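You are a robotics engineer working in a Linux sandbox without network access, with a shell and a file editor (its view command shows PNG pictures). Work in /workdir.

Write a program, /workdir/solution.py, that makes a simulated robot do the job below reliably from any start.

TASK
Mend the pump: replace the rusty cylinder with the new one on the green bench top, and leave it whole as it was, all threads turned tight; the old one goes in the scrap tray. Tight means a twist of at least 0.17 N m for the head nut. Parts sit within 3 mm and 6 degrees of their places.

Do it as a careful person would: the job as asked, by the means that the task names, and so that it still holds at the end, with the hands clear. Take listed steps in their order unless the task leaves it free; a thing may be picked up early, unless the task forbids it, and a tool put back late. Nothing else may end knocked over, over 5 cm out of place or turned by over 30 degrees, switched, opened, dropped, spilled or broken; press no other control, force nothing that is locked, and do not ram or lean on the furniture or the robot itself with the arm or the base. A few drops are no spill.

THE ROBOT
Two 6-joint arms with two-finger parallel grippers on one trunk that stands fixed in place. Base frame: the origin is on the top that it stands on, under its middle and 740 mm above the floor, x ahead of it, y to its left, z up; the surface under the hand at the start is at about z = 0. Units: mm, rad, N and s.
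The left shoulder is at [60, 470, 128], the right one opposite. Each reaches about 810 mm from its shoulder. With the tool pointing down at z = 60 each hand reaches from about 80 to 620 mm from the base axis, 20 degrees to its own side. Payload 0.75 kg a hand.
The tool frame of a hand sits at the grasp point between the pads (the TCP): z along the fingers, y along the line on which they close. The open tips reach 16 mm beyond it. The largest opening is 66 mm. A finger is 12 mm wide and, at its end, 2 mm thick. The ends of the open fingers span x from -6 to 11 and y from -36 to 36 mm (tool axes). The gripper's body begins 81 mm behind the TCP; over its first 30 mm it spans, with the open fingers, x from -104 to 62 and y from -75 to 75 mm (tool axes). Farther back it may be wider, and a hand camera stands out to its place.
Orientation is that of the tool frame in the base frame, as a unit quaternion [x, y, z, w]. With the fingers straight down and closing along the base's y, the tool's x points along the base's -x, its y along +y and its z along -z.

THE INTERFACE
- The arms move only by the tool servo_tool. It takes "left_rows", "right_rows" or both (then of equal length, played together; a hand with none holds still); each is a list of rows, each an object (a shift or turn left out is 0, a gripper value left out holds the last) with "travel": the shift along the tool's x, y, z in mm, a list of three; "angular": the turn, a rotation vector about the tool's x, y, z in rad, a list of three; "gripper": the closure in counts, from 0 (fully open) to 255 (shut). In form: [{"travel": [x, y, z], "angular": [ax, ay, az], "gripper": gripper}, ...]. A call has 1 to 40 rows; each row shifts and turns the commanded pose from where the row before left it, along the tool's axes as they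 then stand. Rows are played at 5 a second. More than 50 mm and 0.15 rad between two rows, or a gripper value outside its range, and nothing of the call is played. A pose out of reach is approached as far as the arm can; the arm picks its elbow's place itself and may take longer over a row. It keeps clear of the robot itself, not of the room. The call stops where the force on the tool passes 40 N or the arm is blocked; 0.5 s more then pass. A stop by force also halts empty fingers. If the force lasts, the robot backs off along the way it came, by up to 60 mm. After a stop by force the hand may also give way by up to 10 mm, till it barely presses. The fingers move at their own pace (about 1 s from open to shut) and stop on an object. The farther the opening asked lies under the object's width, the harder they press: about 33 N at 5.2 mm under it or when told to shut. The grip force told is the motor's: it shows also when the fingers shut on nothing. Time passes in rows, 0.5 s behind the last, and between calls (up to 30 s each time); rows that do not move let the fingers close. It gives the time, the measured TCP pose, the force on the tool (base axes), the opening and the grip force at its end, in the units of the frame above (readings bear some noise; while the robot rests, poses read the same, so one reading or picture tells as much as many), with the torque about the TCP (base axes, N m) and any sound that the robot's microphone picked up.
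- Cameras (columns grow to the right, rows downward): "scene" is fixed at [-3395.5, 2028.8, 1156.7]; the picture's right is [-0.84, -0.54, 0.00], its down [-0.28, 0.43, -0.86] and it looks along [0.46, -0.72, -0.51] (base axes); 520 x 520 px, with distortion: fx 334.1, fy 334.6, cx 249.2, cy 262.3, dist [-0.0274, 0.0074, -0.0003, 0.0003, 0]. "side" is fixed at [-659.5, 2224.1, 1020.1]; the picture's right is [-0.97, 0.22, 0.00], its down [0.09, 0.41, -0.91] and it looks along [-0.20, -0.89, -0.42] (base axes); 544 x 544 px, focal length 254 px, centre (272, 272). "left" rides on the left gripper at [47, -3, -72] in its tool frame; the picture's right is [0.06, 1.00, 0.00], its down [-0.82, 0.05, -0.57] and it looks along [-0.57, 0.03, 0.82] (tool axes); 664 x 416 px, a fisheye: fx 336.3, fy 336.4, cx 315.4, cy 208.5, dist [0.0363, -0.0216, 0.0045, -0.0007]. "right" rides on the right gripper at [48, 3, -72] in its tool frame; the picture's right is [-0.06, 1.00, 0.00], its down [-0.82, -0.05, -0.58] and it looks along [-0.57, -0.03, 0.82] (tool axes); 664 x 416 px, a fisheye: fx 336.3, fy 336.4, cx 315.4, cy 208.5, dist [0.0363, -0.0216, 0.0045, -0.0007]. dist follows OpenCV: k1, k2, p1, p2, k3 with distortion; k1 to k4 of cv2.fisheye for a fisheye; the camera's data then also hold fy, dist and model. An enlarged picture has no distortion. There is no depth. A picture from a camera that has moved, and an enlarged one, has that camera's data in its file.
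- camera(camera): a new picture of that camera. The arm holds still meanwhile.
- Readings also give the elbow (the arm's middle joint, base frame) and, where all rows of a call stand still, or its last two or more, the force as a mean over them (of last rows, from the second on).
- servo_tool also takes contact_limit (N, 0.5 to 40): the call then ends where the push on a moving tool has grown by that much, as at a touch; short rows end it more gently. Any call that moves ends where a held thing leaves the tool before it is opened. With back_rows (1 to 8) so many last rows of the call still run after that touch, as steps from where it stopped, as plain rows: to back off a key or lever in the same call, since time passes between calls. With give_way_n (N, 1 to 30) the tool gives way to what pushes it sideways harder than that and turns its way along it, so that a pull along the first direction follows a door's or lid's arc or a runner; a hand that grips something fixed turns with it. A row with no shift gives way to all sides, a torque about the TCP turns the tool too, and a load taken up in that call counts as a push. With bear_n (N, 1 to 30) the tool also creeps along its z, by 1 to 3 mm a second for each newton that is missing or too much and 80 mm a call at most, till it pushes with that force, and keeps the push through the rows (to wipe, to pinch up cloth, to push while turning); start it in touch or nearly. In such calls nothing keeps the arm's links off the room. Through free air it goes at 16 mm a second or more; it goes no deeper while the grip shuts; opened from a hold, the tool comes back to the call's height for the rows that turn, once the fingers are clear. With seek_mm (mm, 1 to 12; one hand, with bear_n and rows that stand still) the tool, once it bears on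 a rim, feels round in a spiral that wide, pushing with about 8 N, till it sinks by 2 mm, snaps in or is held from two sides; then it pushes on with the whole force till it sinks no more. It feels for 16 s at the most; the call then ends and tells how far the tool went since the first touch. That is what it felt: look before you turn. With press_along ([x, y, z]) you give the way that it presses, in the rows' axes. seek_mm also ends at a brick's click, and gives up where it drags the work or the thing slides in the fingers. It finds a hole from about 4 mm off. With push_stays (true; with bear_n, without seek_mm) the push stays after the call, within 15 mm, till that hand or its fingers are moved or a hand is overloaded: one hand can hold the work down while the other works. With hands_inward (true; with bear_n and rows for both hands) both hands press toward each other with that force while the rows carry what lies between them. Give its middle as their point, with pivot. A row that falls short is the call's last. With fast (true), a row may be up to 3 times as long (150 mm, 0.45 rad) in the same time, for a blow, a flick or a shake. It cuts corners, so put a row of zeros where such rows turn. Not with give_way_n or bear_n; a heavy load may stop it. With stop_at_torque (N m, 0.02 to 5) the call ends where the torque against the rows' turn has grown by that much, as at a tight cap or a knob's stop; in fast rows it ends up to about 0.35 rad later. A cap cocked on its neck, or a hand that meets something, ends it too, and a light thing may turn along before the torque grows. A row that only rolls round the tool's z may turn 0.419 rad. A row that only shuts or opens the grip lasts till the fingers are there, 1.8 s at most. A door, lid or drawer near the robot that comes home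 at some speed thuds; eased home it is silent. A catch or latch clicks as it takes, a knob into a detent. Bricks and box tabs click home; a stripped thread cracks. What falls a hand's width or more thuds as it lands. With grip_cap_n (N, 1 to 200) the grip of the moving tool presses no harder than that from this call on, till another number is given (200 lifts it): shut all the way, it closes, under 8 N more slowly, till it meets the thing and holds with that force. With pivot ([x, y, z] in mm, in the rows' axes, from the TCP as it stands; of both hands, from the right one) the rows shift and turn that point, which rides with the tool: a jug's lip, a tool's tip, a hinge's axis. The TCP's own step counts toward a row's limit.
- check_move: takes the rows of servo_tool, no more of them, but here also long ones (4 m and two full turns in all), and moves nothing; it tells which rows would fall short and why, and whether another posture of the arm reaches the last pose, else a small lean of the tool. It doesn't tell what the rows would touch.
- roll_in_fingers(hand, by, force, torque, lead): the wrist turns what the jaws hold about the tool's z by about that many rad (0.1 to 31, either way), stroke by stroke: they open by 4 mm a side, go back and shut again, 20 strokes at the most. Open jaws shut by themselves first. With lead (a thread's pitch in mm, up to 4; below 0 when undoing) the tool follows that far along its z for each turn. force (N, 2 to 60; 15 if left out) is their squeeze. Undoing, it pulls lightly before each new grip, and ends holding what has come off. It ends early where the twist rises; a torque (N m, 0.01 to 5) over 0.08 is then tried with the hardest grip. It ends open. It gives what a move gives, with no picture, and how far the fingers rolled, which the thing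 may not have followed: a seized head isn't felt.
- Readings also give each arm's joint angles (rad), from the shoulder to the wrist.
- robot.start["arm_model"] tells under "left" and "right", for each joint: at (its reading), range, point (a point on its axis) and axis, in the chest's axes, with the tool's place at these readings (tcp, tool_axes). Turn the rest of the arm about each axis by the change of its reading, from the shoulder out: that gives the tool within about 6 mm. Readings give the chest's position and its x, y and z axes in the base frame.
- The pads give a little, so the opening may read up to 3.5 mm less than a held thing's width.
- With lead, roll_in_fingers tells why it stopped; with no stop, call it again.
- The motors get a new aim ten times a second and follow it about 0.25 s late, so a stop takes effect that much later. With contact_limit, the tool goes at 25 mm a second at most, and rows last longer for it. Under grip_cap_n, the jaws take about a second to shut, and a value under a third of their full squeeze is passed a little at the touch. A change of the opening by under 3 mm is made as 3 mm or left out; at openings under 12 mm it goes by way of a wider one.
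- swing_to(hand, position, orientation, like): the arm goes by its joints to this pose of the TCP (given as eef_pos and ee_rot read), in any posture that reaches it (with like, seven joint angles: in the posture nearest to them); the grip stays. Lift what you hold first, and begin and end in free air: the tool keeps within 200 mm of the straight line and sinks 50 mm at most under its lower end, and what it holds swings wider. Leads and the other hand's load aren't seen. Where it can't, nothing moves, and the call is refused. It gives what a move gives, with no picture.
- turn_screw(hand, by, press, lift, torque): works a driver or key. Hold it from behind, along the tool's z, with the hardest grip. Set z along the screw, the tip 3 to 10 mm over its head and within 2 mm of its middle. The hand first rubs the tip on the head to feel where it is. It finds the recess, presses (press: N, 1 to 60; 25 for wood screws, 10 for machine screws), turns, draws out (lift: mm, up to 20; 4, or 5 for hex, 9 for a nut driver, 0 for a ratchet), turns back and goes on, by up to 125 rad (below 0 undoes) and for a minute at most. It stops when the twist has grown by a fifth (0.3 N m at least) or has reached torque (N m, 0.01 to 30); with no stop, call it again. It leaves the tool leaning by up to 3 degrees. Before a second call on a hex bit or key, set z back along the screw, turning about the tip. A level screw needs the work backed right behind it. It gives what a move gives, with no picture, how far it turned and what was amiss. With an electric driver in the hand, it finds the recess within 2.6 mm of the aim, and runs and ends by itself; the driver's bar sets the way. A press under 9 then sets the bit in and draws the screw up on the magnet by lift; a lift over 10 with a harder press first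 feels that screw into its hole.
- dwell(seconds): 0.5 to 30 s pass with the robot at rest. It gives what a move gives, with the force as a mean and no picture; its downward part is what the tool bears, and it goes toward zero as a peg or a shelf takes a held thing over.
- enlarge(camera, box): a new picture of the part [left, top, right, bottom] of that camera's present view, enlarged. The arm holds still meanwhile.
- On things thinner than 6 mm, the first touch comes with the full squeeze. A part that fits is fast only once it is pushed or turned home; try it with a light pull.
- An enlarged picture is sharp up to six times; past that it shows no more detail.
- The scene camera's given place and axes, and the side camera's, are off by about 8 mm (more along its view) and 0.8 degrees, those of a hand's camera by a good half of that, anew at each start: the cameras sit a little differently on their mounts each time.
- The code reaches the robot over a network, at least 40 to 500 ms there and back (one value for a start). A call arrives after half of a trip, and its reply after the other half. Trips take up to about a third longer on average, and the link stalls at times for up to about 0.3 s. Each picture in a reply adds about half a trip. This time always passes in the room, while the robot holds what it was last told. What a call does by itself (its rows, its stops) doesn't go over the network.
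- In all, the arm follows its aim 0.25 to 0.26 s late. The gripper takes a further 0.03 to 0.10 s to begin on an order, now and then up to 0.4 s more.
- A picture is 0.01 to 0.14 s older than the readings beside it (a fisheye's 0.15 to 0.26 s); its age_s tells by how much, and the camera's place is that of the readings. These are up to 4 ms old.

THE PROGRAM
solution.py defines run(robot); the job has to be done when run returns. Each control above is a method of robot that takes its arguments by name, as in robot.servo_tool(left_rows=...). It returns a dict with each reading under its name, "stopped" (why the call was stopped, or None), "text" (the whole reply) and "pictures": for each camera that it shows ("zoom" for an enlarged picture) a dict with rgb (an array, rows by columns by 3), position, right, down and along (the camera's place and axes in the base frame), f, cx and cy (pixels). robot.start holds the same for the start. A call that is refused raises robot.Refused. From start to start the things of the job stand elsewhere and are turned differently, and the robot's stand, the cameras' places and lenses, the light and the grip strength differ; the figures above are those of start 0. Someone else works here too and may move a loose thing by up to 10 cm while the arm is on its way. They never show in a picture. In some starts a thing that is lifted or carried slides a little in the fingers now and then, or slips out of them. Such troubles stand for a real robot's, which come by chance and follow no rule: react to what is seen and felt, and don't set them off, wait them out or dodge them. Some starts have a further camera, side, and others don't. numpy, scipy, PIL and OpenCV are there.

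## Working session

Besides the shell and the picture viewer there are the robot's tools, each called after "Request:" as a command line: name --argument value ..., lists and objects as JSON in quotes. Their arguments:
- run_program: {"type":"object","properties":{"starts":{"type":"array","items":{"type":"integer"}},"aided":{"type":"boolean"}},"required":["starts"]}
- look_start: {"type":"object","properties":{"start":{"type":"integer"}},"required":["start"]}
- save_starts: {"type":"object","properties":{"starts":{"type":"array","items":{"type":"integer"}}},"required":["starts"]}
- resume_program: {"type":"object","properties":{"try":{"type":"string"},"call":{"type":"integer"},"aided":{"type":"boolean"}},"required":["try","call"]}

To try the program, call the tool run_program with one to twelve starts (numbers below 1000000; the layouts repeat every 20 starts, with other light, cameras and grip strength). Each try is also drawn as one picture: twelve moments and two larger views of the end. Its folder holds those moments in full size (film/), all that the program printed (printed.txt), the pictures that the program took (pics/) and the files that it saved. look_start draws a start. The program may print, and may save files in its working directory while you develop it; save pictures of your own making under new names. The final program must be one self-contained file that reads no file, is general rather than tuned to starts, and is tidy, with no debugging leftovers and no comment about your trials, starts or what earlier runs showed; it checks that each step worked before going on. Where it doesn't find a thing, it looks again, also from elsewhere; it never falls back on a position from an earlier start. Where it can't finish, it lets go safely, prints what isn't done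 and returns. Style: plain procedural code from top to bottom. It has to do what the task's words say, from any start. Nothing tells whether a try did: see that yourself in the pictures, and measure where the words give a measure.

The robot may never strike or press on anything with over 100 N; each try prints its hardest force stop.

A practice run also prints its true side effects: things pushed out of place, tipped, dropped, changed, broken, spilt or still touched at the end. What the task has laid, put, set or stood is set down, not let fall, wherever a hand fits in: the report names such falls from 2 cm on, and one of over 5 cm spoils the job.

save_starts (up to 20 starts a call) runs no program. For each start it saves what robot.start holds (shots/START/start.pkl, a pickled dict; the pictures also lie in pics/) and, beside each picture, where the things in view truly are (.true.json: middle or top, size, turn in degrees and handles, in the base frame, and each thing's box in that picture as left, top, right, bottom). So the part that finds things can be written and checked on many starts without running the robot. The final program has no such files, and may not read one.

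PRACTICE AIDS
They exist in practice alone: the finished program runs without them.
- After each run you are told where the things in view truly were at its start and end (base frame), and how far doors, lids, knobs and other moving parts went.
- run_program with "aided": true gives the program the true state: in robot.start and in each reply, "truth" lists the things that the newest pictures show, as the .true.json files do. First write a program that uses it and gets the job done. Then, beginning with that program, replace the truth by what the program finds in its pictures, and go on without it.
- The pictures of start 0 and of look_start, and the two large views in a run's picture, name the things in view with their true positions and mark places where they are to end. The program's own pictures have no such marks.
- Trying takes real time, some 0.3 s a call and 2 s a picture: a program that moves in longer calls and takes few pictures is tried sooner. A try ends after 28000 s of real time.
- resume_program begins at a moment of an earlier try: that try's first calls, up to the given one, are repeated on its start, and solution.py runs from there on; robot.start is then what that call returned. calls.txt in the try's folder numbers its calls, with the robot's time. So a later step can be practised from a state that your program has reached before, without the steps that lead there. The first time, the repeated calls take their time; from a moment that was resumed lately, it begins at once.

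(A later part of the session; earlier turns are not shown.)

```bash
cd /workdir && sed -n 560,1000p solution.py
```

```text
    arm["joints"], arm["opening"] = np.array(reply[name + "_joint angles"])[JOINTS], reply[name + "_grip_width"]
    arm["reply"] = reply


def chain(arm, joints):
    """The tool's pose in the base frame, and each joint's axis and a point on it."""
    pose, axes, points = np.eye(4), np.empty((6, 3)), np.empty((6, 3))
    for k, (axis, point, angle) in enumerate(zip(arm["axes"], arm["points"], joints - arm["zero"])):
        axes[k], points[k] = pose[:3, :3] @ axis, carry(pose, point)
        turn = pose_of(turn=axis * angle)
        turn[:3, 3] = point - turn[:3, :3] @ point
        pose = pose @ turn
    return pose @ arm["tool"], axes, points


def jacobian(pose, axes, points):
    return np.vstack([np.cross(axes, pose[:3, 3] - points).T, axes.T])


def solve_chain(arm, pose, joints):
    for _ in range(40):
        links = chain(arm, joints)
        miss = gap(links[0], pose)
        if norm(miss[:3]) < 0.01 and norm(miss[3:]) < 1e-4:
            return joints
        change = np.linalg.solve(jacobian(*links), miss)
        joints = joints + change / max(1, np.abs(change).max() / 0.3)
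    return None


def joint_errors(arm, joints, calibration):
    """By how much the joints truly differ from their readings: an offset each, and sag at shoulder and elbow."""
    points = chain(arm, joints)[2][:, :2]
    levers = np.array([norm(points[4] - points[1]) / 400 - 1, norm(points[4] - points[2]) / 290 - 1])
    return calibration[6:12] + np.r_[0, calibration[12:] * levers, 0, 0, 0]


def true_joints(arm, joints):
    errors = joint_errors(arm, joints, arm["calibration"])
    if arm["local"]:
        seen_at, rest = arm["local"]
        errors = errors + rest * np.exp(-np.sum((joints - seen_at)[:5] ** 2) / 0.4 ** 2)
    return joints + errors


def tool_pose(arm):
    return nudge(arm["calibration"][:6]) @ chain(arm, true_joints(arm, arm["joints"]))[0]


def spare_reach(arm, poses):
    """How much farther than for these poses of the tool the wrist could get from the shoulder."""
    _, shoulder, elbow, _, wrist, _ = arm["points"]
    wrists = carry(inv(nudge(arm["calibration"][:6])) @ poses @ inv(arm["tool"]), wrist[None])[..., 0, :]
    return norm(elbow - shoulder) + norm(wrist - elbow) - norm(wrists - shoulder, axis=-1)


def joints_for(arm, pose, near):
    """The readings at which the tool truly has this pose, or None if it is out of reach."""
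    if spare_reach(arm, pose) < 0:
        return None
    true = solve_chain(arm, inv(nudge(arm["calibration"][:6])) @ pose, true_joints(arm, near))
    if true is None:
        return None
    joints = true = (true + np.pi) % (2 * np.pi) - np.pi
    for _ in range(3):
        joints = joints + true - true_joints(arm, joints)
    low = np.minimum(arm["range"][:, 0] + 0.03, arm["joints"] - 0.002)
    high = np.maximum(arm["range"][:, 1] - 0.03, arm["joints"] + 0.002)
    return joints if ((joints > low) & (joints < high)).all() else None


def calibrate(arm, pose):
    """Take in that the tool has been seen at this pose."""
    arm["sightings"].append((arm["joints"], pose))
    if len(arm["sightings"]) > 24:
        joints = np.array([joints for joints, _ in arm["sightings"]])
        nearest = (norm(joints[:, None] - joints, axis=2) + np.tri(len(joints)) * 9).min(1)
        del arm["sightings"][nearest.argmin()]
    scale = np.array([1, 1, 1, 300, 300, 300]) / 0.7
    for _ in range(3):
        calibration = arm["calibration"]
        base = nudge(calibration[:6])
        rows, misses = [np.diag(1 / CALIBRATION_DOUBT)], [-calibration / CALIBRATION_DOUBT]
        for joints, seen in arm["sightings"]:
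            errors = joint_errors(arm, joints, calibration)
            tool, axes, points = chain(arm, joints + errors)
            tool = base @ tool
            by_joint = jacobian(tool, axes @ base[:3, :3].T, carry(base, points))
            by_turn = jacobian(tool, np.eye(3), base[:3, 3])
            levers = joint_errors(arm, joints, np.r_[np.zeros(12), 1, 1])[1:3]
            miss = gap(tool, seen) * scale
            trust = (1 + (norm(miss) / 4) ** 2) ** -0.5 if len(arm["sightings"]) > 6 else 1
            rows.append(np.c_[np.eye(6, 3), by_turn, by_joint, by_joint[:, 1:3] * levers] * scale[:, None] * trust)
            misses.append(miss * trust)
        arm["calibration"] = calibration + np.linalg.lstsq(np.vstack(rows), np.concatenate(misses))[0]
    expected = arm["joints"] + joint_errors(arm, arm["joints"], arm["calibration"])
    true = solve_chain(arm, inv(nudge(arm["calibration"][:6])) @ pose, expected)
    arm["local"] = None if true is None else (arm["joints"], true - expected)


def send(arm, rows, **options):
    """Play rows; a stop is a setback, and so is a load that has left the fingers, even if they catch its rider."""
    for first in range(0, len(rows), 40):
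        reply = arm["robot"].servo_tool(**{arm["name"] + "_rows": rows[first:first + 40]}, **options)
        note_readings(arm, reply)
        stop = reply["stopped"] or ("out of reach" in reply["text"] and "a pose is out of reach")
        if stop:
            arm["aim"], arm["aim doubt"] = arm["joints"], 2 * FRICTION
        load = arm["load"]
        rider = load and "bare" in load and abs(arm["opening"] - load["rider"]["width"]) < 1.1 and load["rider"]
        if load and (rider or "left the tool" in str(stop) or arm["opening"] < arm["held at"] / 2):
            arm["load"], load["pose"] = None, tool_pose(arm) @ arm["grip"]
            lose(load)
            if rider:
                arm["load"], arm["held at"], rider["state"] = rider, arm["opening"], "held"
            raise Setback(f"the {load['kind']} slipped out of the fingers")
        if stop:
            arm["stops"] += 1
            raise Setback(stop) if arm["stops"] < 5 else Trouble(f"the {arm['name']} arm is stopped again and again")


def rows_through(arm, aims, most=(49, 0.148)):
    """Rows that take the arm from its present aim through these joint aims."""
    rows, poses = [], [chain(arm, aim)[0] for aim in [arm["aim"], *aims]]
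    for start, end in zip(poses, poses[1:]):
        step = gap(start, end)
        parts = int(max(norm(step[:3]) / most[0], norm(step[3:]) / most[1])) + 1
        for part in range(parts):
            back = stepped(start, step * part / parts)[:3, :3].T
            rows.append({"travel": list(back @ step[:3] / parts), "angular": list(back @ step[3:] / parts)})
    return rows


def joint_path(arm, poses, pace, start=None):
    """Joint readings along straight lines through the poses, or None if a part of them is out of reach."""
    path = [arm["joints"] if start is None else start]
    here = nudge(arm["calibration"][:6]) @ chain(arm, true_joints(arm, path[0]))[0]
    for pose in poses:
        step = gap(here, pose)
        count = int(max(norm(step[:3]) / pace, norm(step[3:]) / min(0.13, pace / 150))) + 1
        for part in range(1, count + 1):
            path.append(joints_for(arm, stepped(here, step * part / count), path[-1]))
            if path[-1] is None or np.abs(path[-1] - path[-2]).max() > 0.5:
                return None
        here = pose
    return path


def follow(arm, path, free=True, opening=None):
    """Run along a joint path, leading each joint by its friction, and let the joints rest at its end."""
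    at, way, aims = path[0], np.zeros(6), []
    for joints in path[1:]:
        moving = np.abs(joints - at) > 0.0006
        way = np.where(moving, np.sign(joints - at), way)
        if not aims:
            aims.append(at + way * arm["friction"])
        at = np.where(moving, joints, at)
        aims.append(at + way * arm["friction"])
    rows = rows_through(arm, [*aims, aims[-1], at])
    if opening is not None:
        rows[0]["gripper"] = counts(opening)
    arm["aim"] = at
    send(arm, rows)
    if free:
        learn_friction(arm, way, arm["joints"] - at, np.abs(at - path[0]))


def learn_friction(arm, way, overshoot, distance):
    """Share a free move's error between the aim, which is not read back, and the joints' friction."""
    stuck = (np.abs(overshoot + way * distance) < 0.0012) & (distance < 0.004)
    way = way * ~stuck
    doubt = arm["aim doubt"] ** 2 + (0.01 * norm(distance[:3])) ** 2 + 0.0008 ** 2
    gain = np.abs(way) * doubt / (doubt + (0.001 + 0.1 * FRICTION) ** 2)
    arm["aim"] = arm["aim"] + gain * overshoot
    arm["aim doubt"] = np.sqrt(doubt * (1 - gain))
    arm["friction"] = np.clip(arm["friction"] - 0.3 * (1 - gain) * way * overshoot, FRICTION / 3, FRICTION * 2)


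def move(arm, *poses, pace=30, free=True, opening=None):
    path = joint_path(arm, poses, pace)
    if path is None:
        raise Setback(f"the {arm['name']} hand cannot reach {poses[-1][:3, 3].round()}")
    follow(arm, path, free, opening)


def settle(arm, pose, within=0.6):
    for _ in range(3):
        miss = gap(tool_pose(arm), pose)
        if norm(miss[:2]) < within and abs(miss[2]) < 1.5 * within and norm(miss[3:]) < 0.008:
            break
        move(arm, pose, pace=5)


def counts(opening):
    return float(np.clip(255 * (1 - opening / 66), 0, 255))


def set_fingers(arm, opening):
    send(arm, [{"gripper": counts(opening)}, {}])


# ---------------------------------------------------------------- looking

HAND_DOUBT = np.array([1.2, 1.2, 1.2, 0.005, 0.005, 0.005])


def snapshot(arm):
    """A new picture, with the camera's pose as the readings give it and with what the hand holds."""
    picture = arm["robot"].camera(camera=arm["name"])["pictures"][arm["name"]]
    picture["open"] = open_pixels(picture, arm["opening"], arm["mount"])
    place_eye(arm, picture)
    return picture


def place_eye(arm, picture):
    tool = tool_pose(arm)
    picture["eye"] = tool @ arm["mount"]
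    picture["hand"] = [finger_shape(arm["opening"], tool)]
    if arm["load"]:
        arm["load"]["pose"] = tool @ arm["grip"]
        picture["hand"].append(arm["load"])


def find_mount(arm, picture):
    """Correct the camera's place on the hand by where it sees the open fingers."""
    picture = {**picture, "eye": arm["mount"], "hand": [], "open": np.ones(picture["rgb"].shape[:2])}
    fingers = finger_shape(arm["opening"], np.eye(4))
    steps = grid(span(10, 1), span(10, 1), span(10, 1), 0, 0, 0)
    found = search([picture], [fingers], [], arm["mount"], [5, 5, 5, 0.008, 0.008, 0.008], steps, blur=2)
    if found["share"] > 0.7:
        arm["mount"] = inv(found["motion"]) @ arm["mount"]
    return found["share"] > 0.7


def landmarks(scene):
    return [shape for shape in scene.values() if shape["state"] == "fixed"]


def look(arm, wide=False):
    """A new picture; where it shows enough of the pump, that tells the hand's true pose."""
    picture = snapshot(arm)
    marks, screens, eye = landmarks(arm["scene"]), present(arm["scene"]), picture["eye"]
    if wide:
        steps = grid(0, 0, 0, span(0.1, 0.007), span(0.1, 0.007), span(0.075, 0.025))
        eye = inv(search([picture], marks, screens, eye, HAND_DOUBT * 10, steps, 5, 2)["motion"]) @ eye
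    found = fit([{**picture, "eye": eye}], marks, screens, eye, HAND_DOUBT * (4 if wide else 1))
    if found["share"] < 0.7 and not wide:
        steps = grid(span(6, 2), span(6, 2), 0, span(0.03, 0.006), span(0.03, 0.006), 0)
        other = search([picture], marks, screens, eye, HAND_DOUBT * 2, steps)
        found = other if other["count"] > 1.15 * found["count"] else found
    if found["share"] > 0.6 and found["count"] > 50:
        calibrate(arm, inv(found["motion"]) @ eye @ inv(arm["mount"]))
        place_eye(arm, picture)
    return picture


def find_pump(arm, picture):
    """Search the whole picture for the pump and tie the arm's frame to it."""
    marks, above = landmarks(arm["scene"]), np.array([0, 0, 1e4])
    tops = np.vstack([outline(shape, above) for shape in marks])
    tops = tops[(tops[:, 2] > NUT_Z - 1) & ~hidden(tops[:, :3], above, marks)][::3]
    steps = grid(span(140, 4) + 190, span(200, 4), 0, 0, 0, span(0.18, 0.06))
    tilts = grid(0, 0, span(12, 6), span(0.1, 0.02), span(0.1, 0.02), span(0.03, 0.03))
    head, tries = pose_of((0, arm["side"] * HEAD_Y, NUT_Z)), []
    for step in likely_steps(picture, tops, np.eye(4), steps, 6, 2.5):
        eye = inv(nudge(step)) @ picture["eye"]
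        view = {**picture, "eye": eye, "hand": [finger_shape(arm["opening"], eye @ inv(arm["mount"]))]}
        view["eye"] = inv(search([view], marks, marks, head, HAND_DOUBT * 10, tilts, 3, 2.5)["motion"]) @ eye
        found = fit([view], marks, marks, head, HAND_DOUBT * 10)
        tries.append({**found, "eye": inv(found["motion"]) @ view["eye"]})
    best = max(tries, key=lambda found: found["count"])
    if best["share"] < 0.6 or best["count"] < 150:
        return False
    calibrate(arm, best["eye"] @ inv(arm["mount"]))
    return True


def agrees(found):
    return found["share"] > 0.55 and found["count"] >= 20


def spot(pictures, scene, shape):
    """Fit a thing that lies near where it is thought to be, and keep its pose if the pictures bear it out."""
    tilt = 0.004 if tilt_of(shape["pose"]) < 0.03 else 0.04
    found = search(pictures, [shape], present(scene), pose_of(shape["pose"][:3, 3]), [3, 3, 1.5, tilt, tilt, 0.03],
                   grid(span(6, 1), span(6, 1), 0, 0, 0, 0))
    if agrees(found):
        shape["pose"] = found["motion"] @ shape["pose"]
    return agrees(found)


def confirm(arm, shape):
    """Look whether a thing is where it is thought to be, and a plate still has its valve."""
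    pictures = [look(arm)]
    there = spot(pictures, arm["scene"], shape)
    if there and shape["kind"] == "plate" and "bare" in shape:
        there = spot(pictures, arm["scene"], {**shape["rider"], "pose": shape["pose"], "tumbled": True})
    if not there:
        lose(shape)
        raise Setback(f"the {shape['kind']} is not where it was")


def check_grip(arm, pictures=None):
    """Fit the held part in pictures of either hand, and note how it lies in the fingers."""
    pictures = pictures or [look(arm)]
    load, tool = arm["load"], tool_pose(arm)
    load["pose"] = tool @ arm["grip"]
    tips = tool @ pose_of((0, 0, TIP))
    doubt = [2, 0.7, 1.5, 0.06 if load["kind"] == "pipe" else 0.01, 0.015 if load["kind"] == "nut" else 0.04, 0.01]
    doubt = np.multiply(doubt, len(pictures))
    screens = [*present(arm["scene"]), finger_shape(arm["opening"], tool)]
    found = fit(pictures, [load], screens, tips, doubt)
    if found["share"] < 0.8:
        steps = grid(span(14, 1), 0, span(15, 1) + 5, 0, span(0.35, 0.05), 0)
        other = search(pictures, [load], screens, tips, doubt, steps, 5)
        found = other if other["count"] > 1.15 * found["count"] else found
    if agrees(found):
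        load["pose"] = found["motion"] @ load["pose"]
        arm["grip"] = inv(tool) @ load["pose"]


# ---------------------------------------------------------------- the bench

CELL = 5
CELLS = np.stack(np.meshgrid(span(380, CELL) + 60, span(680, CELL), 0, indexing="ij"), -1)[:, :, 0]
HAND_BODY = np.array([(0, -45, -100, 36), (0, 45, -100, 36), (45, 0, -82, 20), (-78, 0, -110, 32), (-40, 0, -125, 32),
                      (0, 0, -150, 42), (0, 0, -205, 45)])


def colours(picture, points):
    """The colours at which points show; black where they do not."""
    pixels = project(picture, carry(inv(picture["eye"]), points))
    seen = in_view(picture, pixels)
    column, row = np.moveaxis(np.rint(pixels * seen[..., None]).astype(int), -1, 0)
    seen = seen & (picture["open"][row, column] > 0)
    return cv2.medianBlur(picture["rgb"], 5)[row, column] * seen[..., None].astype(float)


def greenness(picture):
    """How much greener than red each cell of the bench shows."""
    red, green, blue = np.moveaxis(colours(picture, CELLS), -1, 0)
    return green / (red + 1) * (green > 1.03 * blue) * (green > 30)


def map_bench(arm, pictures, things=()):
    """Note the cells that show bare or lie under things, and for each cell the distance to whatever else there is."""
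    bench, greens = arm["bench"], np.array([greenness(picture) for picture in pictures])
    if "green" not in arm:
        arm["green"] = np.percentile(greens[greens > 0], 85)
    bench["bare"] |= (greens > 0.88 * arm["green"]).any(0)
    for shape in things:
        bench["bare"] |= gap_to(shape, CELLS + (0, 0, 2)) < 22
    whole = cv2.morphologyEx(bench["bare"].astype(np.uint8), cv2.MORPH_CLOSE, np.ones((7, 7)))
    rear, front = np.flatnonzero(whole.sum(1) * CELL > 250)[[0, -1]]
    whole[front - 2:] = False
    whole[:rear + 2] = np.abs(CELLS[0, :, 1] - from_base(arm, np.eye(4))[1, 3]) > 90
    bench["free"] = cv2.distanceTransform(np.pad(whole, 1), cv2.DIST_L2, 5)[1:-1, 1:-1] * CELL
    bench["places"] = CELLS[rear + 10::3, ::3].reshape(-1, 3)
    bench["edge"], bench["wall"] = CELLS[[rear, front], 0, 0]


def free_at(arm, points):
    """How far points are from what is unknown, which counts as tall."""
    free = arm["bench"]["free"]
    cells = np.rint((points[..., :2] - CELLS[0, 0, :2]) / CELL).astype(int).clip(0, np.subtract(free.shape, 1))
    return free[cells[..., 0], cells[..., 1]]


def room_at(arm, points, *but):
    """How far points are from all things; each collision makes an arm keep farther from what is unknown."""
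    gaps = [gap_to(shape, points) for shape in present(arm["scene"], *but)]
    return np.min([free_at(arm, points) - 8 * arm["stops"], *gaps], 0)


def hand_balls(opening):
    """The hand as balls in the tool's axes: middles and radii."""
    tip = np.array([(x, y, TIP, 0) for x in (-1.2, 3.7, 8.7) for y in (0, 2.5)])
    root = np.array([(x, y, -45, 0) for x in (-24, 0, 22) for y in (6, 30)])
    finger = np.vstack([*np.linspace(tip, root, 7), (0, 24, -62, 26)]) + (0, opening / 2, 0, 0)
    return np.vstack([finger, finger * (1, -1, 1, 1), HAND_BODY])


def headroom(balls, poses):
    """How far above the bench balls that ride with the tool are at each of its poses."""
    return (carry(poses, balls[:, :3])[..., 2] - 1.15 * balls[:, 3]).min(-1)


def room_for(arm, balls, poses, *but):
    """How much room balls that ride with the tool have at each of its poses."""
    return (room_at(arm, carry(np.array(poses), balls[:, :3]), *but) - balls[:, 3]).min(1)


def rustiness(scene, pictures, side):
    """How much redder than green the wall of a head's cylinder shows."""
    wall = post(0, side * HEAD_Y, 27.8, range(CYLINDER_Z + 6, PLATE_Z - 8, 4))
    seen = np.vstack([colours(picture, wall[~hidden(wall, picture["eye"][:3, 3], present(scene))])
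                      for picture in pictures])
    seen = seen[seen.any(1)]
    return np.median((seen[:, 0] - seen[:, 1]) / seen.sum(1))


# ---------------------------------------------------------------- getting about

def from_base(arm, pose):
    return nudge(arm["calibration"][:6]) @ pose


def outwards(arm, places):
    """The level way from the shoulder to places."""
    return (places - carry(from_base(arm, np.eye(4)), arm["points"][0])) * (1, 1, 0)


def from_shoulder(arm, places):
    return norm(outwards(arm, places), axis=-1)


def heading(arm, pose):
    """The yaw of a pose, counted without a jump through all that the wrist can turn to."""
    return (yaw_of(pose) + arm["side"] + np.pi) % (2 * np.pi) - np.pi - arm["side"]


def between(arm, start, end):
    """Evenly spaced poses from one pose to another, turning the way that the wrist can."""
    yaws = heading(arm, start), heading(arm, end)
    first, last = (stepped(pose, np.eye(6)[5] * -yaw) for pose, yaw in zip((start, end), yaws))
    step = gap(first, last)
    count = int(max(norm(step[:3]) / 30, norm(step[3:]) / 0.12, abs(yaws[1] - yaws[0]) / 0.12)) + 1
    return [stepped(stepped(first, step * share), np.eye(6)[5] * np.interp(share, (0, 1), yaws))
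            for share in np.linspace(0, 1, count + 1)]


def balls_with(shape, grip, opening):
    """The hand with a part in it."""
    return np.vstack([hand_balls(opening), np.pad(carry(grip, shape["corners"]), ((0, 0), (0, 1)))])


def balls_of(arm):
    return balls_with(arm["load"], arm["grip"], arm["opening"]) if arm["load"] else hand_balls(66)


def raised(arm, pose, height):
```

```bash
cd /workdir && sed -n 1000,1400p solution.py
```

```text
def raised(arm, pose, height):
    """A pose lifted to a height; far out the tool gets so high only if it leans."""
    if height <= pose[2, 3]:
        return pose
    pose = shifted(pose, z=height - pose[2, 3])
    axis = np.cross(outwards(arm, pose[:3, 3]), (0, 0, 1))
    for lean in (0, 0.15, 0.3, 0.45):
        leaned = stepped(pose, np.r_[0, 0, 0, lean * axis / norm(axis)])
        if joints_for(arm, shifted(leaned, z=15), arm["zero"]) is not None:
            return leaned
    return pose


def route(arm, start, end, balls, *but):
    """Poses that lead up, across and down again, clear of the wall and no higher than things are in the way."""
    if norm(end[:2, 3] - start[:2, 3]) < 20 and norm(gap(start, end)[3:]) < 0.2:
        return [end]
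    for height in range(110, 300, 15):
        across = np.array(between(arm, raised(arm, start, height), raised(arm, end, height)))
        front = (carry(across, balls[:, :3])[..., 0] + balls[:, 3]).max(1)
        across[:, 0, 3] -= (front + 18 - arm["bench"]["wall"]).clip(0)
        if room_for(arm, balls, across, *but).min() > 17:
            break
    return [*across, end]


def reachable(arm, poses):
    """Whether the hand gets through the poses, with its forearm off the things and clear of the robot itself."""
    path = joint_path(arm, poses, 45)
    if path is None:
        return False
    elbow, _, wrist = carry(from_base(arm, np.eye(4)), chain(arm, path[-1])[2][2:5])
    if min(gap_to(shape, np.linspace(elbow, wrist, 8)).min() for shape in present(arm["scene"])) < 45:
        return False
    rows = rows_through(arm, path[::-(len(path) // 12 + 1)][::-1], most=(1e3, 9))
    try:
        return "fall short" not in arm["robot"].check_move(**{arm["name"] + "_rows": rows})["text"]
    except arm["robot"].Refused:
        return False


def travel(arm, pose, pace=35, opening=None):
    move(arm, *route(arm, tool_pose(arm), pose, balls_of(arm)), pace=pace, opening=opening)


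def stand_by(arm):
    """Take the hand up and out to its own side; where no straight way leads there, rear up and go by the joints."""
    pose = from_base(arm, hand_at((230, arm["side"] * 340, 320), -arm["side"] * 0.6))
    if norm(gap(tool_pose(arm), pose)[:3]) > 25:
        way = route(arm, tool_pose(arm), pose, balls_of(arm))
        path = joint_path(arm, way, 45)
        if path is None:
            path = joint_path(arm, way[:1], 30) or [arm["joints"]]
            reared = path[-1] - np.eye(6)[1] * np.clip(path[-1][1] + 0.3, 0, 0.6)
            path += [*np.linspace(path[-1], reared, 10), *np.linspace(reared, joints_for(arm, pose, arm["zero"]), 30)]
        follow(arm, path)


def survey(arm):
    """Learn where the camera sits on the hand and the hand against the pump, and picture this side of the bench."""
    side = arm["side"]
    mounted = find_mount(arm, arm["robot"].start["pictures"][arm["name"]])
    for x, y, yaw in ((150, 190, 1.57), (170, 130, 1.2), (220, 200, 1.57), (130, 90, 0)):
        move(arm, hand_at((x, side * y, 325), -side * yaw), pace=45)
        picture = snapshot(arm)
        mounted = mounted or find_mount(arm, picture)
        place_eye(arm, picture)
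        if mounted and find_pump(arm, picture):
            break
    else:
        raise Trouble(f"the {arm['name']} hand does not find the pump")
    pictures = []
    for x, y, z, yaw in ((0, 170, 290, 1.57), (-10, 130, 290, 0.8), (-25, 110, 300, 0)):
        move(arm, hand_at((x, side * y, z), -side * yaw), pace=45)
        pictures.append(look(arm, wide=True))
    for x, y, yaw, lean in ((60, 260, 0, -0.4), (220, 200, 0, 0), (275, 400, 1, -0.2), (190, 300, 2.6, 0)):
        move(arm, from_base(arm, hand_at((x, side * y, 320), -side * yaw, lean)), pace=45)
        pictures.append(look(arm))
    stand_by(arm)
    return pictures


def look_around(arms, point, distances, count):
    """Pictures of a point from sides that lie as far apart as the hands' reach allows."""
    pictures = []
    for arm in sorted(arms, key=lambda arm: from_shoulder(arm, point)):
        sight = np.array((0.55, -0.25, 0.8) if arm["load"] else (0, -0.22, 1))
        poses = np.vstack([pose_of(point) @ ROUND[::2] @ hand_at((0, 0, 0), 0, lean)
                           @ pose_of(-carry(arm["mount"], sight * distance))
                           for distance in distances for lean in (-0.15, 0.1, 0.4, 0.7)])
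        eyes = (poses @ arm["mount"])[:, :3, 3]
        blind = room_at(arm, np.linspace(point, eyes, 24)[2:]).min(0) <= 0
        worth = (room_for(arm, balls_of(arm), poses) > 20) * (1 - 0.7 * blind) * np.repeat([1, 0.7], len(poses) // 2)
        worth *= DICE.uniform(0.8, 1, len(poses))
        apart = 400 - 0.1 * norm(poses[:, :3, 3] - tool_pose(arm)[:3, 3], axis=1)
        while len(pictures) < count and (apart * worth > 20).any():
            index = (apart * worth).argmax()
            worth[index] = 0
            if joints_for(arm, poses[index], arm["zero"]) is not None:
                stand_by(arm["other"])
                if reachable(arm, route(arm, tool_pose(arm), poses[index], balls_of(arm))):
                    travel(arm, poses[index], 45, None if arm["load"] else 66)
                    pictures.append(look(arm))
                    map_bench(arm, pictures[-1:])
                    apart = np.minimum(apart, norm(eyes - eyes[index], axis=1))
    return pictures


# ---------------------------------------------------------------- finding things

DIRECTIONS = Rotation.create_group("I").apply([[0.3, 0.1, 0.95]] * 60)


def outline_table(shape):
    """Points on a thing's outline as it shows from each direction, in an order that spreads the first few as well."""
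    shape, table = {**shape, "pose": pose_of((0, 0, -shape["middle"])), "tumbled": True}, []
    for eye in 300 * DIRECTIONS:
        edges = outline(shape, eye)
        edges = edges[~hidden(edges[:, :3], eye, [shape])]
        table.append(edges[(np.arange(60) * 0.618 % 1 * len(edges)).astype(int)])
    return np.array(table, np.float32)


def edge_maps(picture, reach, warm):
    """For each of eight directions, how clearly such an edge lies within reach of a pixel, over what is usual there."""
    if picture.get("maps for") != (reach, warm):
        doubled, maps = edge_directions(picture, 0.3), []
        if warm:
            red, green, blue = np.moveaxis(cv2.blur(picture["rgb"], (3, 3)).astype(float), -1, 0)
            reddish = (blue < 0.5 * red - 8) & (red > 0.9 * green)
            doubled = doubled * cv2.dilate(reddish.astype(float), np.ones((7, 7)))[..., None]
        clear = norm(doubled, axis=2) + 1e-6
        for angle in np.arange(8) * np.pi / 4:
            match = clear * ((doubled @ (np.cos(angle), np.sin(angle))) / clear).clip(0) ** 3
            match = cv2.GaussianBlur(cv2.dilate(match, np.ones((reach, reach))), (0, 0), 0.4 * reach)
            maps.append(np.rint(120 * (match - cv2.blur(match, (31, 31))) * picture["open"]).astype(np.int8))
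        picture["maps"], picture["maps for"] = np.array(maps), (reach, warm)
    return picture["maps"]


def evidence(pictures, shape, poses, count, reach):
    """How well the pictures bear out each of many poses of a thing's middle."""
    total = []
    for part in np.array_split(poses, 1 + len(poses) * count // 100000):
        total.append(np.zeros(len(part)))
        for picture in pictures:
            view = (inv(picture["eye"]) @ part).astype(np.float32)
            towards = np.einsum("nji,nj->ni", view[:, :3, :3], -view[:, :3, 3])
            edges = shape["table"][(towards @ DIRECTIONS.T).argmax(1), :count]
            pixels, along = edge_pixels(picture, carry(view, edges[..., :3]), edges[..., 3:] @ view[:, :3, :3].mT)
            seen = in_view(picture, pixels)
            column, row = np.moveaxis(np.rint(pixels * seen[..., None]).astype(int), -1, 0)
            direction = np.rint(np.arctan2(along[..., 1], along[..., 0]) * 8 / np.pi).astype(int) % 8
            total[-1] += (edge_maps(picture, reach, "warm" in shape)[direction, row, column] * seen).mean(1)
    return np.concatenate(total)


def jolted(poses, shift, turn):
    """Poses moved at random, each about its own origin."""
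    new = poses.copy()
    new[:, :3, :3] = Rotation.from_rotvec(DICE.normal(0, 1, (len(poses), 3)) * turn).as_matrix() @ poses[:, :3, :3]
    new[:, :3, 3] += DICE.normal(0, 1, (len(poses), 3)) * shift
    return new


def ledges(shape):
    """Points on the upper sides of a thing."""
    corners = carry(shape["pose"], shape["corners"])
    points = grid(*map(np.arange, corners.min(0), corners.max(0) + 1, (CELL, CELL, 3)), 0, 0, 0)[:, :3]
    return points[(gap_to(shape, points) < 1) & (gap_to(shape, points + (0, 0, 3)) >= 1)]


def resting_poses(scene, shape, point, spread):
    """Random poses of a thing's middle in which it lies near a point, on the bench or on the known things."""
    count = int(20000 + 1200 * spread)
    feet = np.vstack([CELLS.reshape(-1, 3), *map(ledges, present(scene, shape))])
    odds = (1 + (norm((feet - point)[:, :2], axis=1) / spread) ** 2) ** -3
    feet = DICE.choice(feet, count, p=odds / odds.sum())
    poses = np.array([pose_of(turn=(roll, 0, 0)) for roll in (0, 0, np.pi / 2, np.pi)])[DICE.integers(4, size=count)]
    poses = jolted(jolted(poses, 0, DICE.choice([0, 0.25], (count, 1))), (2, 2, 0), (0, 0, 9))
    corners = shape["corners"][ConvexHull(shape["corners"]).vertices] - (0, 0, shape["middle"])
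    depth = -(poses[:, 2, :3] @ corners.T).min(1) * np.where(feet[:, 2] > 30, DICE.uniform(0.1, 1.2, count), 1)
    poses[:, :3, 3] += feet + np.outer(depth, (0, 0, 1))
    return poses


def poses_about(shape, pose, shift, turn, count=2000):
    """Random poses of a thing's middle round a pose of the thing."""
    return jolted(np.tile(pose @ pose_of((0, 0, shape["middle"])), (count, 1, 1)), shift, turn)


def vacant(scene, shape, poses):
    """Whether a thing's middle can have these poses, for all that is known of the other things."""
    cores, taken = carry(poses, shape["core"][None] - (0, 0, shape["middle"]))[:, 0], []
    for other in present(scene, shape):
        taken.append(gap_to(other, cores) < -1.5)
        if other["kind"] == shape["kind"]:
            taken.append(norm(poses[:, :3, 3] - middle_of(other), axis=1) < 15)
    return ~np.any(taken, 0)


def distinct(poses, merits, count, apart):
    """The best poses, no two of them alike."""
    marks = np.c_[poses[:, :3, 3], apart * 1.5 * poses[:, :3, 2]]
    merits, chosen = merits.copy(), []
    while len(chosen) < count and merits.max() > -np.inf:
        chosen.append(merits.argmax())
        merits[norm(marks - marks[chosen[-1]], axis=1) < apart] = -np.inf
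    return poses[chosen]


def pick_out(pictures, scene, shape, poses):
    """Refine the likeliest of many poses of a lost thing's middle; gives the fits, the best first."""
    size = np.ptp(shape["corners"], axis=0).max()
    poses = poses[vacant(scene, shape, poses) & ((poses[:, 2, 2] > 0.98) | (shape["kind"] != "tray"))]
    shape = {**shape, "table": outline_table(shape), "tumbled": True}
    poses = poses[np.argsort(-evidence(pictures, shape, poses, 12, 7))[:len(poses) // 15]]
    poses = distinct(poses, evidence(pictures, shape, poses, 40, 7), 150, 6 + size / 12)
    for reach, keep in ((5, 40), (3, 8)):
        for shift in np.array([0.7, 0.5, 0.5, 0.3, 0.3, 0.2]) * reach:
            tries = np.vstack([poses, jolted(np.tile(poses, (30, 1, 1)), shift, 2.5 * shift / size)])
            merits = evidence(pictures, shape, tries, 60, reach).reshape(-1, len(poses))
            poses = tries[merits.argmax(0) * len(poses) + np.arange(len(poses))]
        poses = distinct(poses, merits.max(0), keep, 6 + size / 8)
    fits = []
    for pose in poses:
        shape["pose"] = pose @ pose_of((0, 0, -shape["middle"]))
        found = fit(pictures, [shape], present(scene), pose, [3, 3, 3, *[8 / size] * 3])
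        found["share"] += 0.1 * ("mirrors" in shape)
        found.update(pose=found["motion"] @ shape["pose"], merit=found["count"] * (found["share"] - 0.4))
        found["part"] = found["count"] / len(outline(shape, pictures[0]["eye"][:3, 3])) / len(pictures)
        if vacant(scene, shape, (found["motion"] @ pose)[None]) and lowest(shape, found["pose"]) > -9:
            fits.append(found)
    return sorted(fits, key=lambda found: -found["merit"])


def look_closely(arms, shape, pose, pictures):
    """Check from near by whether a lost thing lies about at a pose, and note how it lies."""
    scene, middle = arms[0]["scene"], middle_of(shape, pose)
    near = look_around(arms, middle, (230, 300), 3)
    poses = np.vstack([resting_poses(scene, shape, middle, 8), poses_about(shape, pose, 3, 0.08)])
    for found in pick_out(near if len(near) > 1 else near + pictures, scene, shape, poses)[:1]:
        likely = len(near) > 1 and free_at(arms[0], middle_of(shape, found["pose"])) > 0
        if found["share"] > (0.55 if likely else 0.7) and found["part"] > 0.22:
            least_turned = min(found["pose"] @ shape["twins"], key=lambda pose: norm(gap(shape["pose"], pose)[3:]))
            shape.update(pose=least_turned, state="loose")
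            come_to_rest(shape, 0.11)
    return shape["state"] == "loose"


def hunt(arms, shape, point):
    """Search the bench and the pump round a point for a lost thing; gives whether it is found."""
    scene, tried = arms[0]["scene"], []
    pictures = look_around(arms, point * (1, 1, 0.3), (400, 320), 4)
    perched = np.vstack([poses_about(shape, shape["seat"], (3, 3, 20), 0.1),
                         poses_about(shape, shape["seat"], (30, 25, 15), 0.4, 100000),
                         poses_about(shape, shifted(shape["pose"], z=-30), (15, 15, 30), 0.2, 10000)])
    guesses = [guess for poses in (resting_poses(scene, shape, point, 220), perched) if pictures
               for guess in pick_out(pictures, scene, shape, poses)]
    for guess in sorted(guesses, key=lambda guess: -guess["merit"]):
        middle = middle_of(shape, guess["pose"])
        if len(tried) < 3 and guess["share"] > 0.5 and all(norm(middle - other) > 25 for other in tried):
            tried.append(middle)
            if look_closely(arms, shape, guess["pose"], pictures):
                return True
    return False


def hunt_everywhere(arms, shape):
    """Search all parts of the bench for a lost thing, the nearest first."""
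    points = carry(from_base(arms[0], np.eye(4)), block((0, 290), (-270, 0, 270), [0]))
    for point in sorted(points, key=lambda point: norm(point - middle_of(shape))):
        if hunt(arms, shape, point):
            return
    raise Trouble(f"the {shape['kind']} is not found")


def see_standing(scene, pictures, shape):
    """Search pictures of the whole bench for a thing that stands upright on it; gives whether it is found."""
    places = CELLS[(np.abs(CELLS[..., 1]) < 520) & (gap_to(scene["body"], CELLS + (0, 0, 4)) > 20)]
    places = np.repeat(places, 8 if len(shape["twins"]) < len(ROUND) else 1, 0)
    poses = np.tile(pose_of((0, 0, shape["middle"])), (len(places), 1, 1))
    poses[:, :3, 3] += places
    for found in pick_out(pictures, scene, shape, jolted(poses, 0, (0, 0, 9))):
        shape["pose"] = found["pose"]
        come_to_rest(shape, 0.2)
        if agrees(found) and found["count"] > 100 and not shape["tumbled"] and abs(lowest(shape)) < 15:
            shape.update(state="loose", pose=shifted(shape["pose"], z=-lowest(shape)))
            return True
    return False


# ---------------------------------------------------------------- handling parts

PAD_X = 3.5


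def pinch(shape, lean=0):
    """The tool's usual pose on a part, in the part's axes; a nut lies on the axis of the wrist."""
    return hand_at((0, 0, shape["pinch"]), 0, lean) @ pose_of((0 if shape["kind"] == "nut" else -PAD_X, 0, -TIP))


def ajar(width):
    return min(width + 14, 66)


def backed(tool, distance):
    return tool @ pose_of((0, 0, -distance))


def with_load(arm, pose):
    return pose @ inv(arm["grip"])


def unsettle(arm):
    arm["aim doubt"] = np.maximum(arm["aim doubt"], 0.008)


def approach(arm, shape, hold):
    """The way from where the hand is to a hold on a part."""
    tool = shape["pose"] @ hold
    return [*route(arm, tool_pose(arm), backed(tool, 80), hand_balls(66)), tool]


def close_in(arm, shape, hold, width):
    """Bring the open fingers round a part, looking on the way whether it is still there."""
    stand_by(arm["other"])
    for distance, pace in ((80, 35), (28, 14)):
        travel(arm, backed(shape["pose"] @ hold, distance), pace, ajar(width))
        look(arm) if shape["state"] == "fixed" else confirm(arm, shape)
    target = shape["pose"] @ hold
    move(arm, backed(target, 24), backed(target, 4), pace=8)
    settle(arm, backed(target, 4))
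    move(arm, target, pace=3, free=target[2, 3] > 50)


def grab(arm, shape, hold, width):
    """Shut the fingers on a part, and see that they stop at its width."""
    set_fingers(arm, 0)
    if abs(arm["opening"] - width) > (1.3 if shape["kind"] == "gasket" else 2.8):
        set_fingers(arm, ajar(width))
        lose(shape)
        raise Setback(f"the {shape['kind']} is not gripped")
    grip = inv(tool_pose(arm)) @ shape["pose"]
    grip[1, 3] -= (grip @ hold @ (PAD_X, 0, TIP, 1))[1]
    arm["load"], arm["grip"], arm["held at"], shape["state"] = shape, grip, arm["opening"], "held"
    unsettle(arm)


def lift_off(arm):
    """Raise the held part straight up until it is clear of the studs or the bench."""
    tool, bottom = tool_pose(arm), lowest(arm["load"], tool_pose(arm) @ arm["grip"])
    move(arm, shifted(tool, z=6), pace=2.5)
    if bottom > CYLINDER_Z - 10:
        move(arm, shifted(tool, z=max(STUD_TOP + 12 - bottom, 12)), pace=6)
    else:
        move(arm, backed(shifted(tool, z=6), 24 + 100 * (1 + tool[2, 2])), pace=6)
    check_grip(arm)


def pick_up(arm, shape, hold, width=None):
    close_in(arm, shape, hold, width or shape["width"])
    grab(arm, shape, hold, width or shape["width"])
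    lift_off(arm)


def press_to(arm, pose, beyond, pace=2.5):
    """Lower the load to a pose and aim a little beyond; gives by how much it stays short."""
    target = with_load(arm, pose)
    move(arm, shifted(target, z=-beyond), pace=pace, free=False)
    return (tool_pose(arm) @ arm["grip"])[2, 3] - pose[2, 3]


def let_go(arm):
    """Stop pressing and open the fingers."""
    move(arm, tool_pose(arm), free=False)
    load, arm["load"] = arm["load"], None
    load["pose"], load["state"] = tool_pose(arm) @ arm["grip"], "loose"
    set_fingers(arm, arm["opening"] + 16)
    unsettle(arm)


def draw_back(arm, distance=70):
    move(arm, backed(tool_pose(arm), 30), backed(tool_pose(arm), distance), pace=12)


def free_places(arm, shape, hold, lying=np.eye(4), user=None):
    """Poses on the bench for a part that is to lie so, the best first: near, with room, and in the user's reach."""
    lying = shifted(lying, *-middle_of(shape, lying)[:2], -lowest(shape, lying))
    radius = norm(carry(lying, shape["corners"])[:, :2], axis=1).max()
    places = arm["bench"]["places"]
    distance, room = from_shoulder(user or arm, places), room_at(arm, places + (0, 0, 5)) - radius
    forearm = places - outwards(user or arm, places) * np.linspace(0.15, 1 - 170 / distance, 10)[..., None]
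    good = (np.abs(distance - 390) < 170) & (room > 6) & (free_at(arm, forearm).min(0) > 30)
    places, room, distance = places[good], room[good], distance[good]
    start = shape["pose"] @ hold
    below = np.min([gap_to(other, np.linspace(start[:3, 3] * (1, 1, 0), places, 6) + (0, 0, 3)).min(0)
                    for other in present(arm["scene"], shape, arm["scene"]["body"])], 0)
    costs = norm((places - start[:3, 3])[:, :2], axis=1) + 0.7 * (radius + 15 - below).clip(0)
    costs += (arm["bench"]["edge"] + 170 - places[:, 0]).clip(0) + 2 * (distance - 480).clip(0)
    options = []
```

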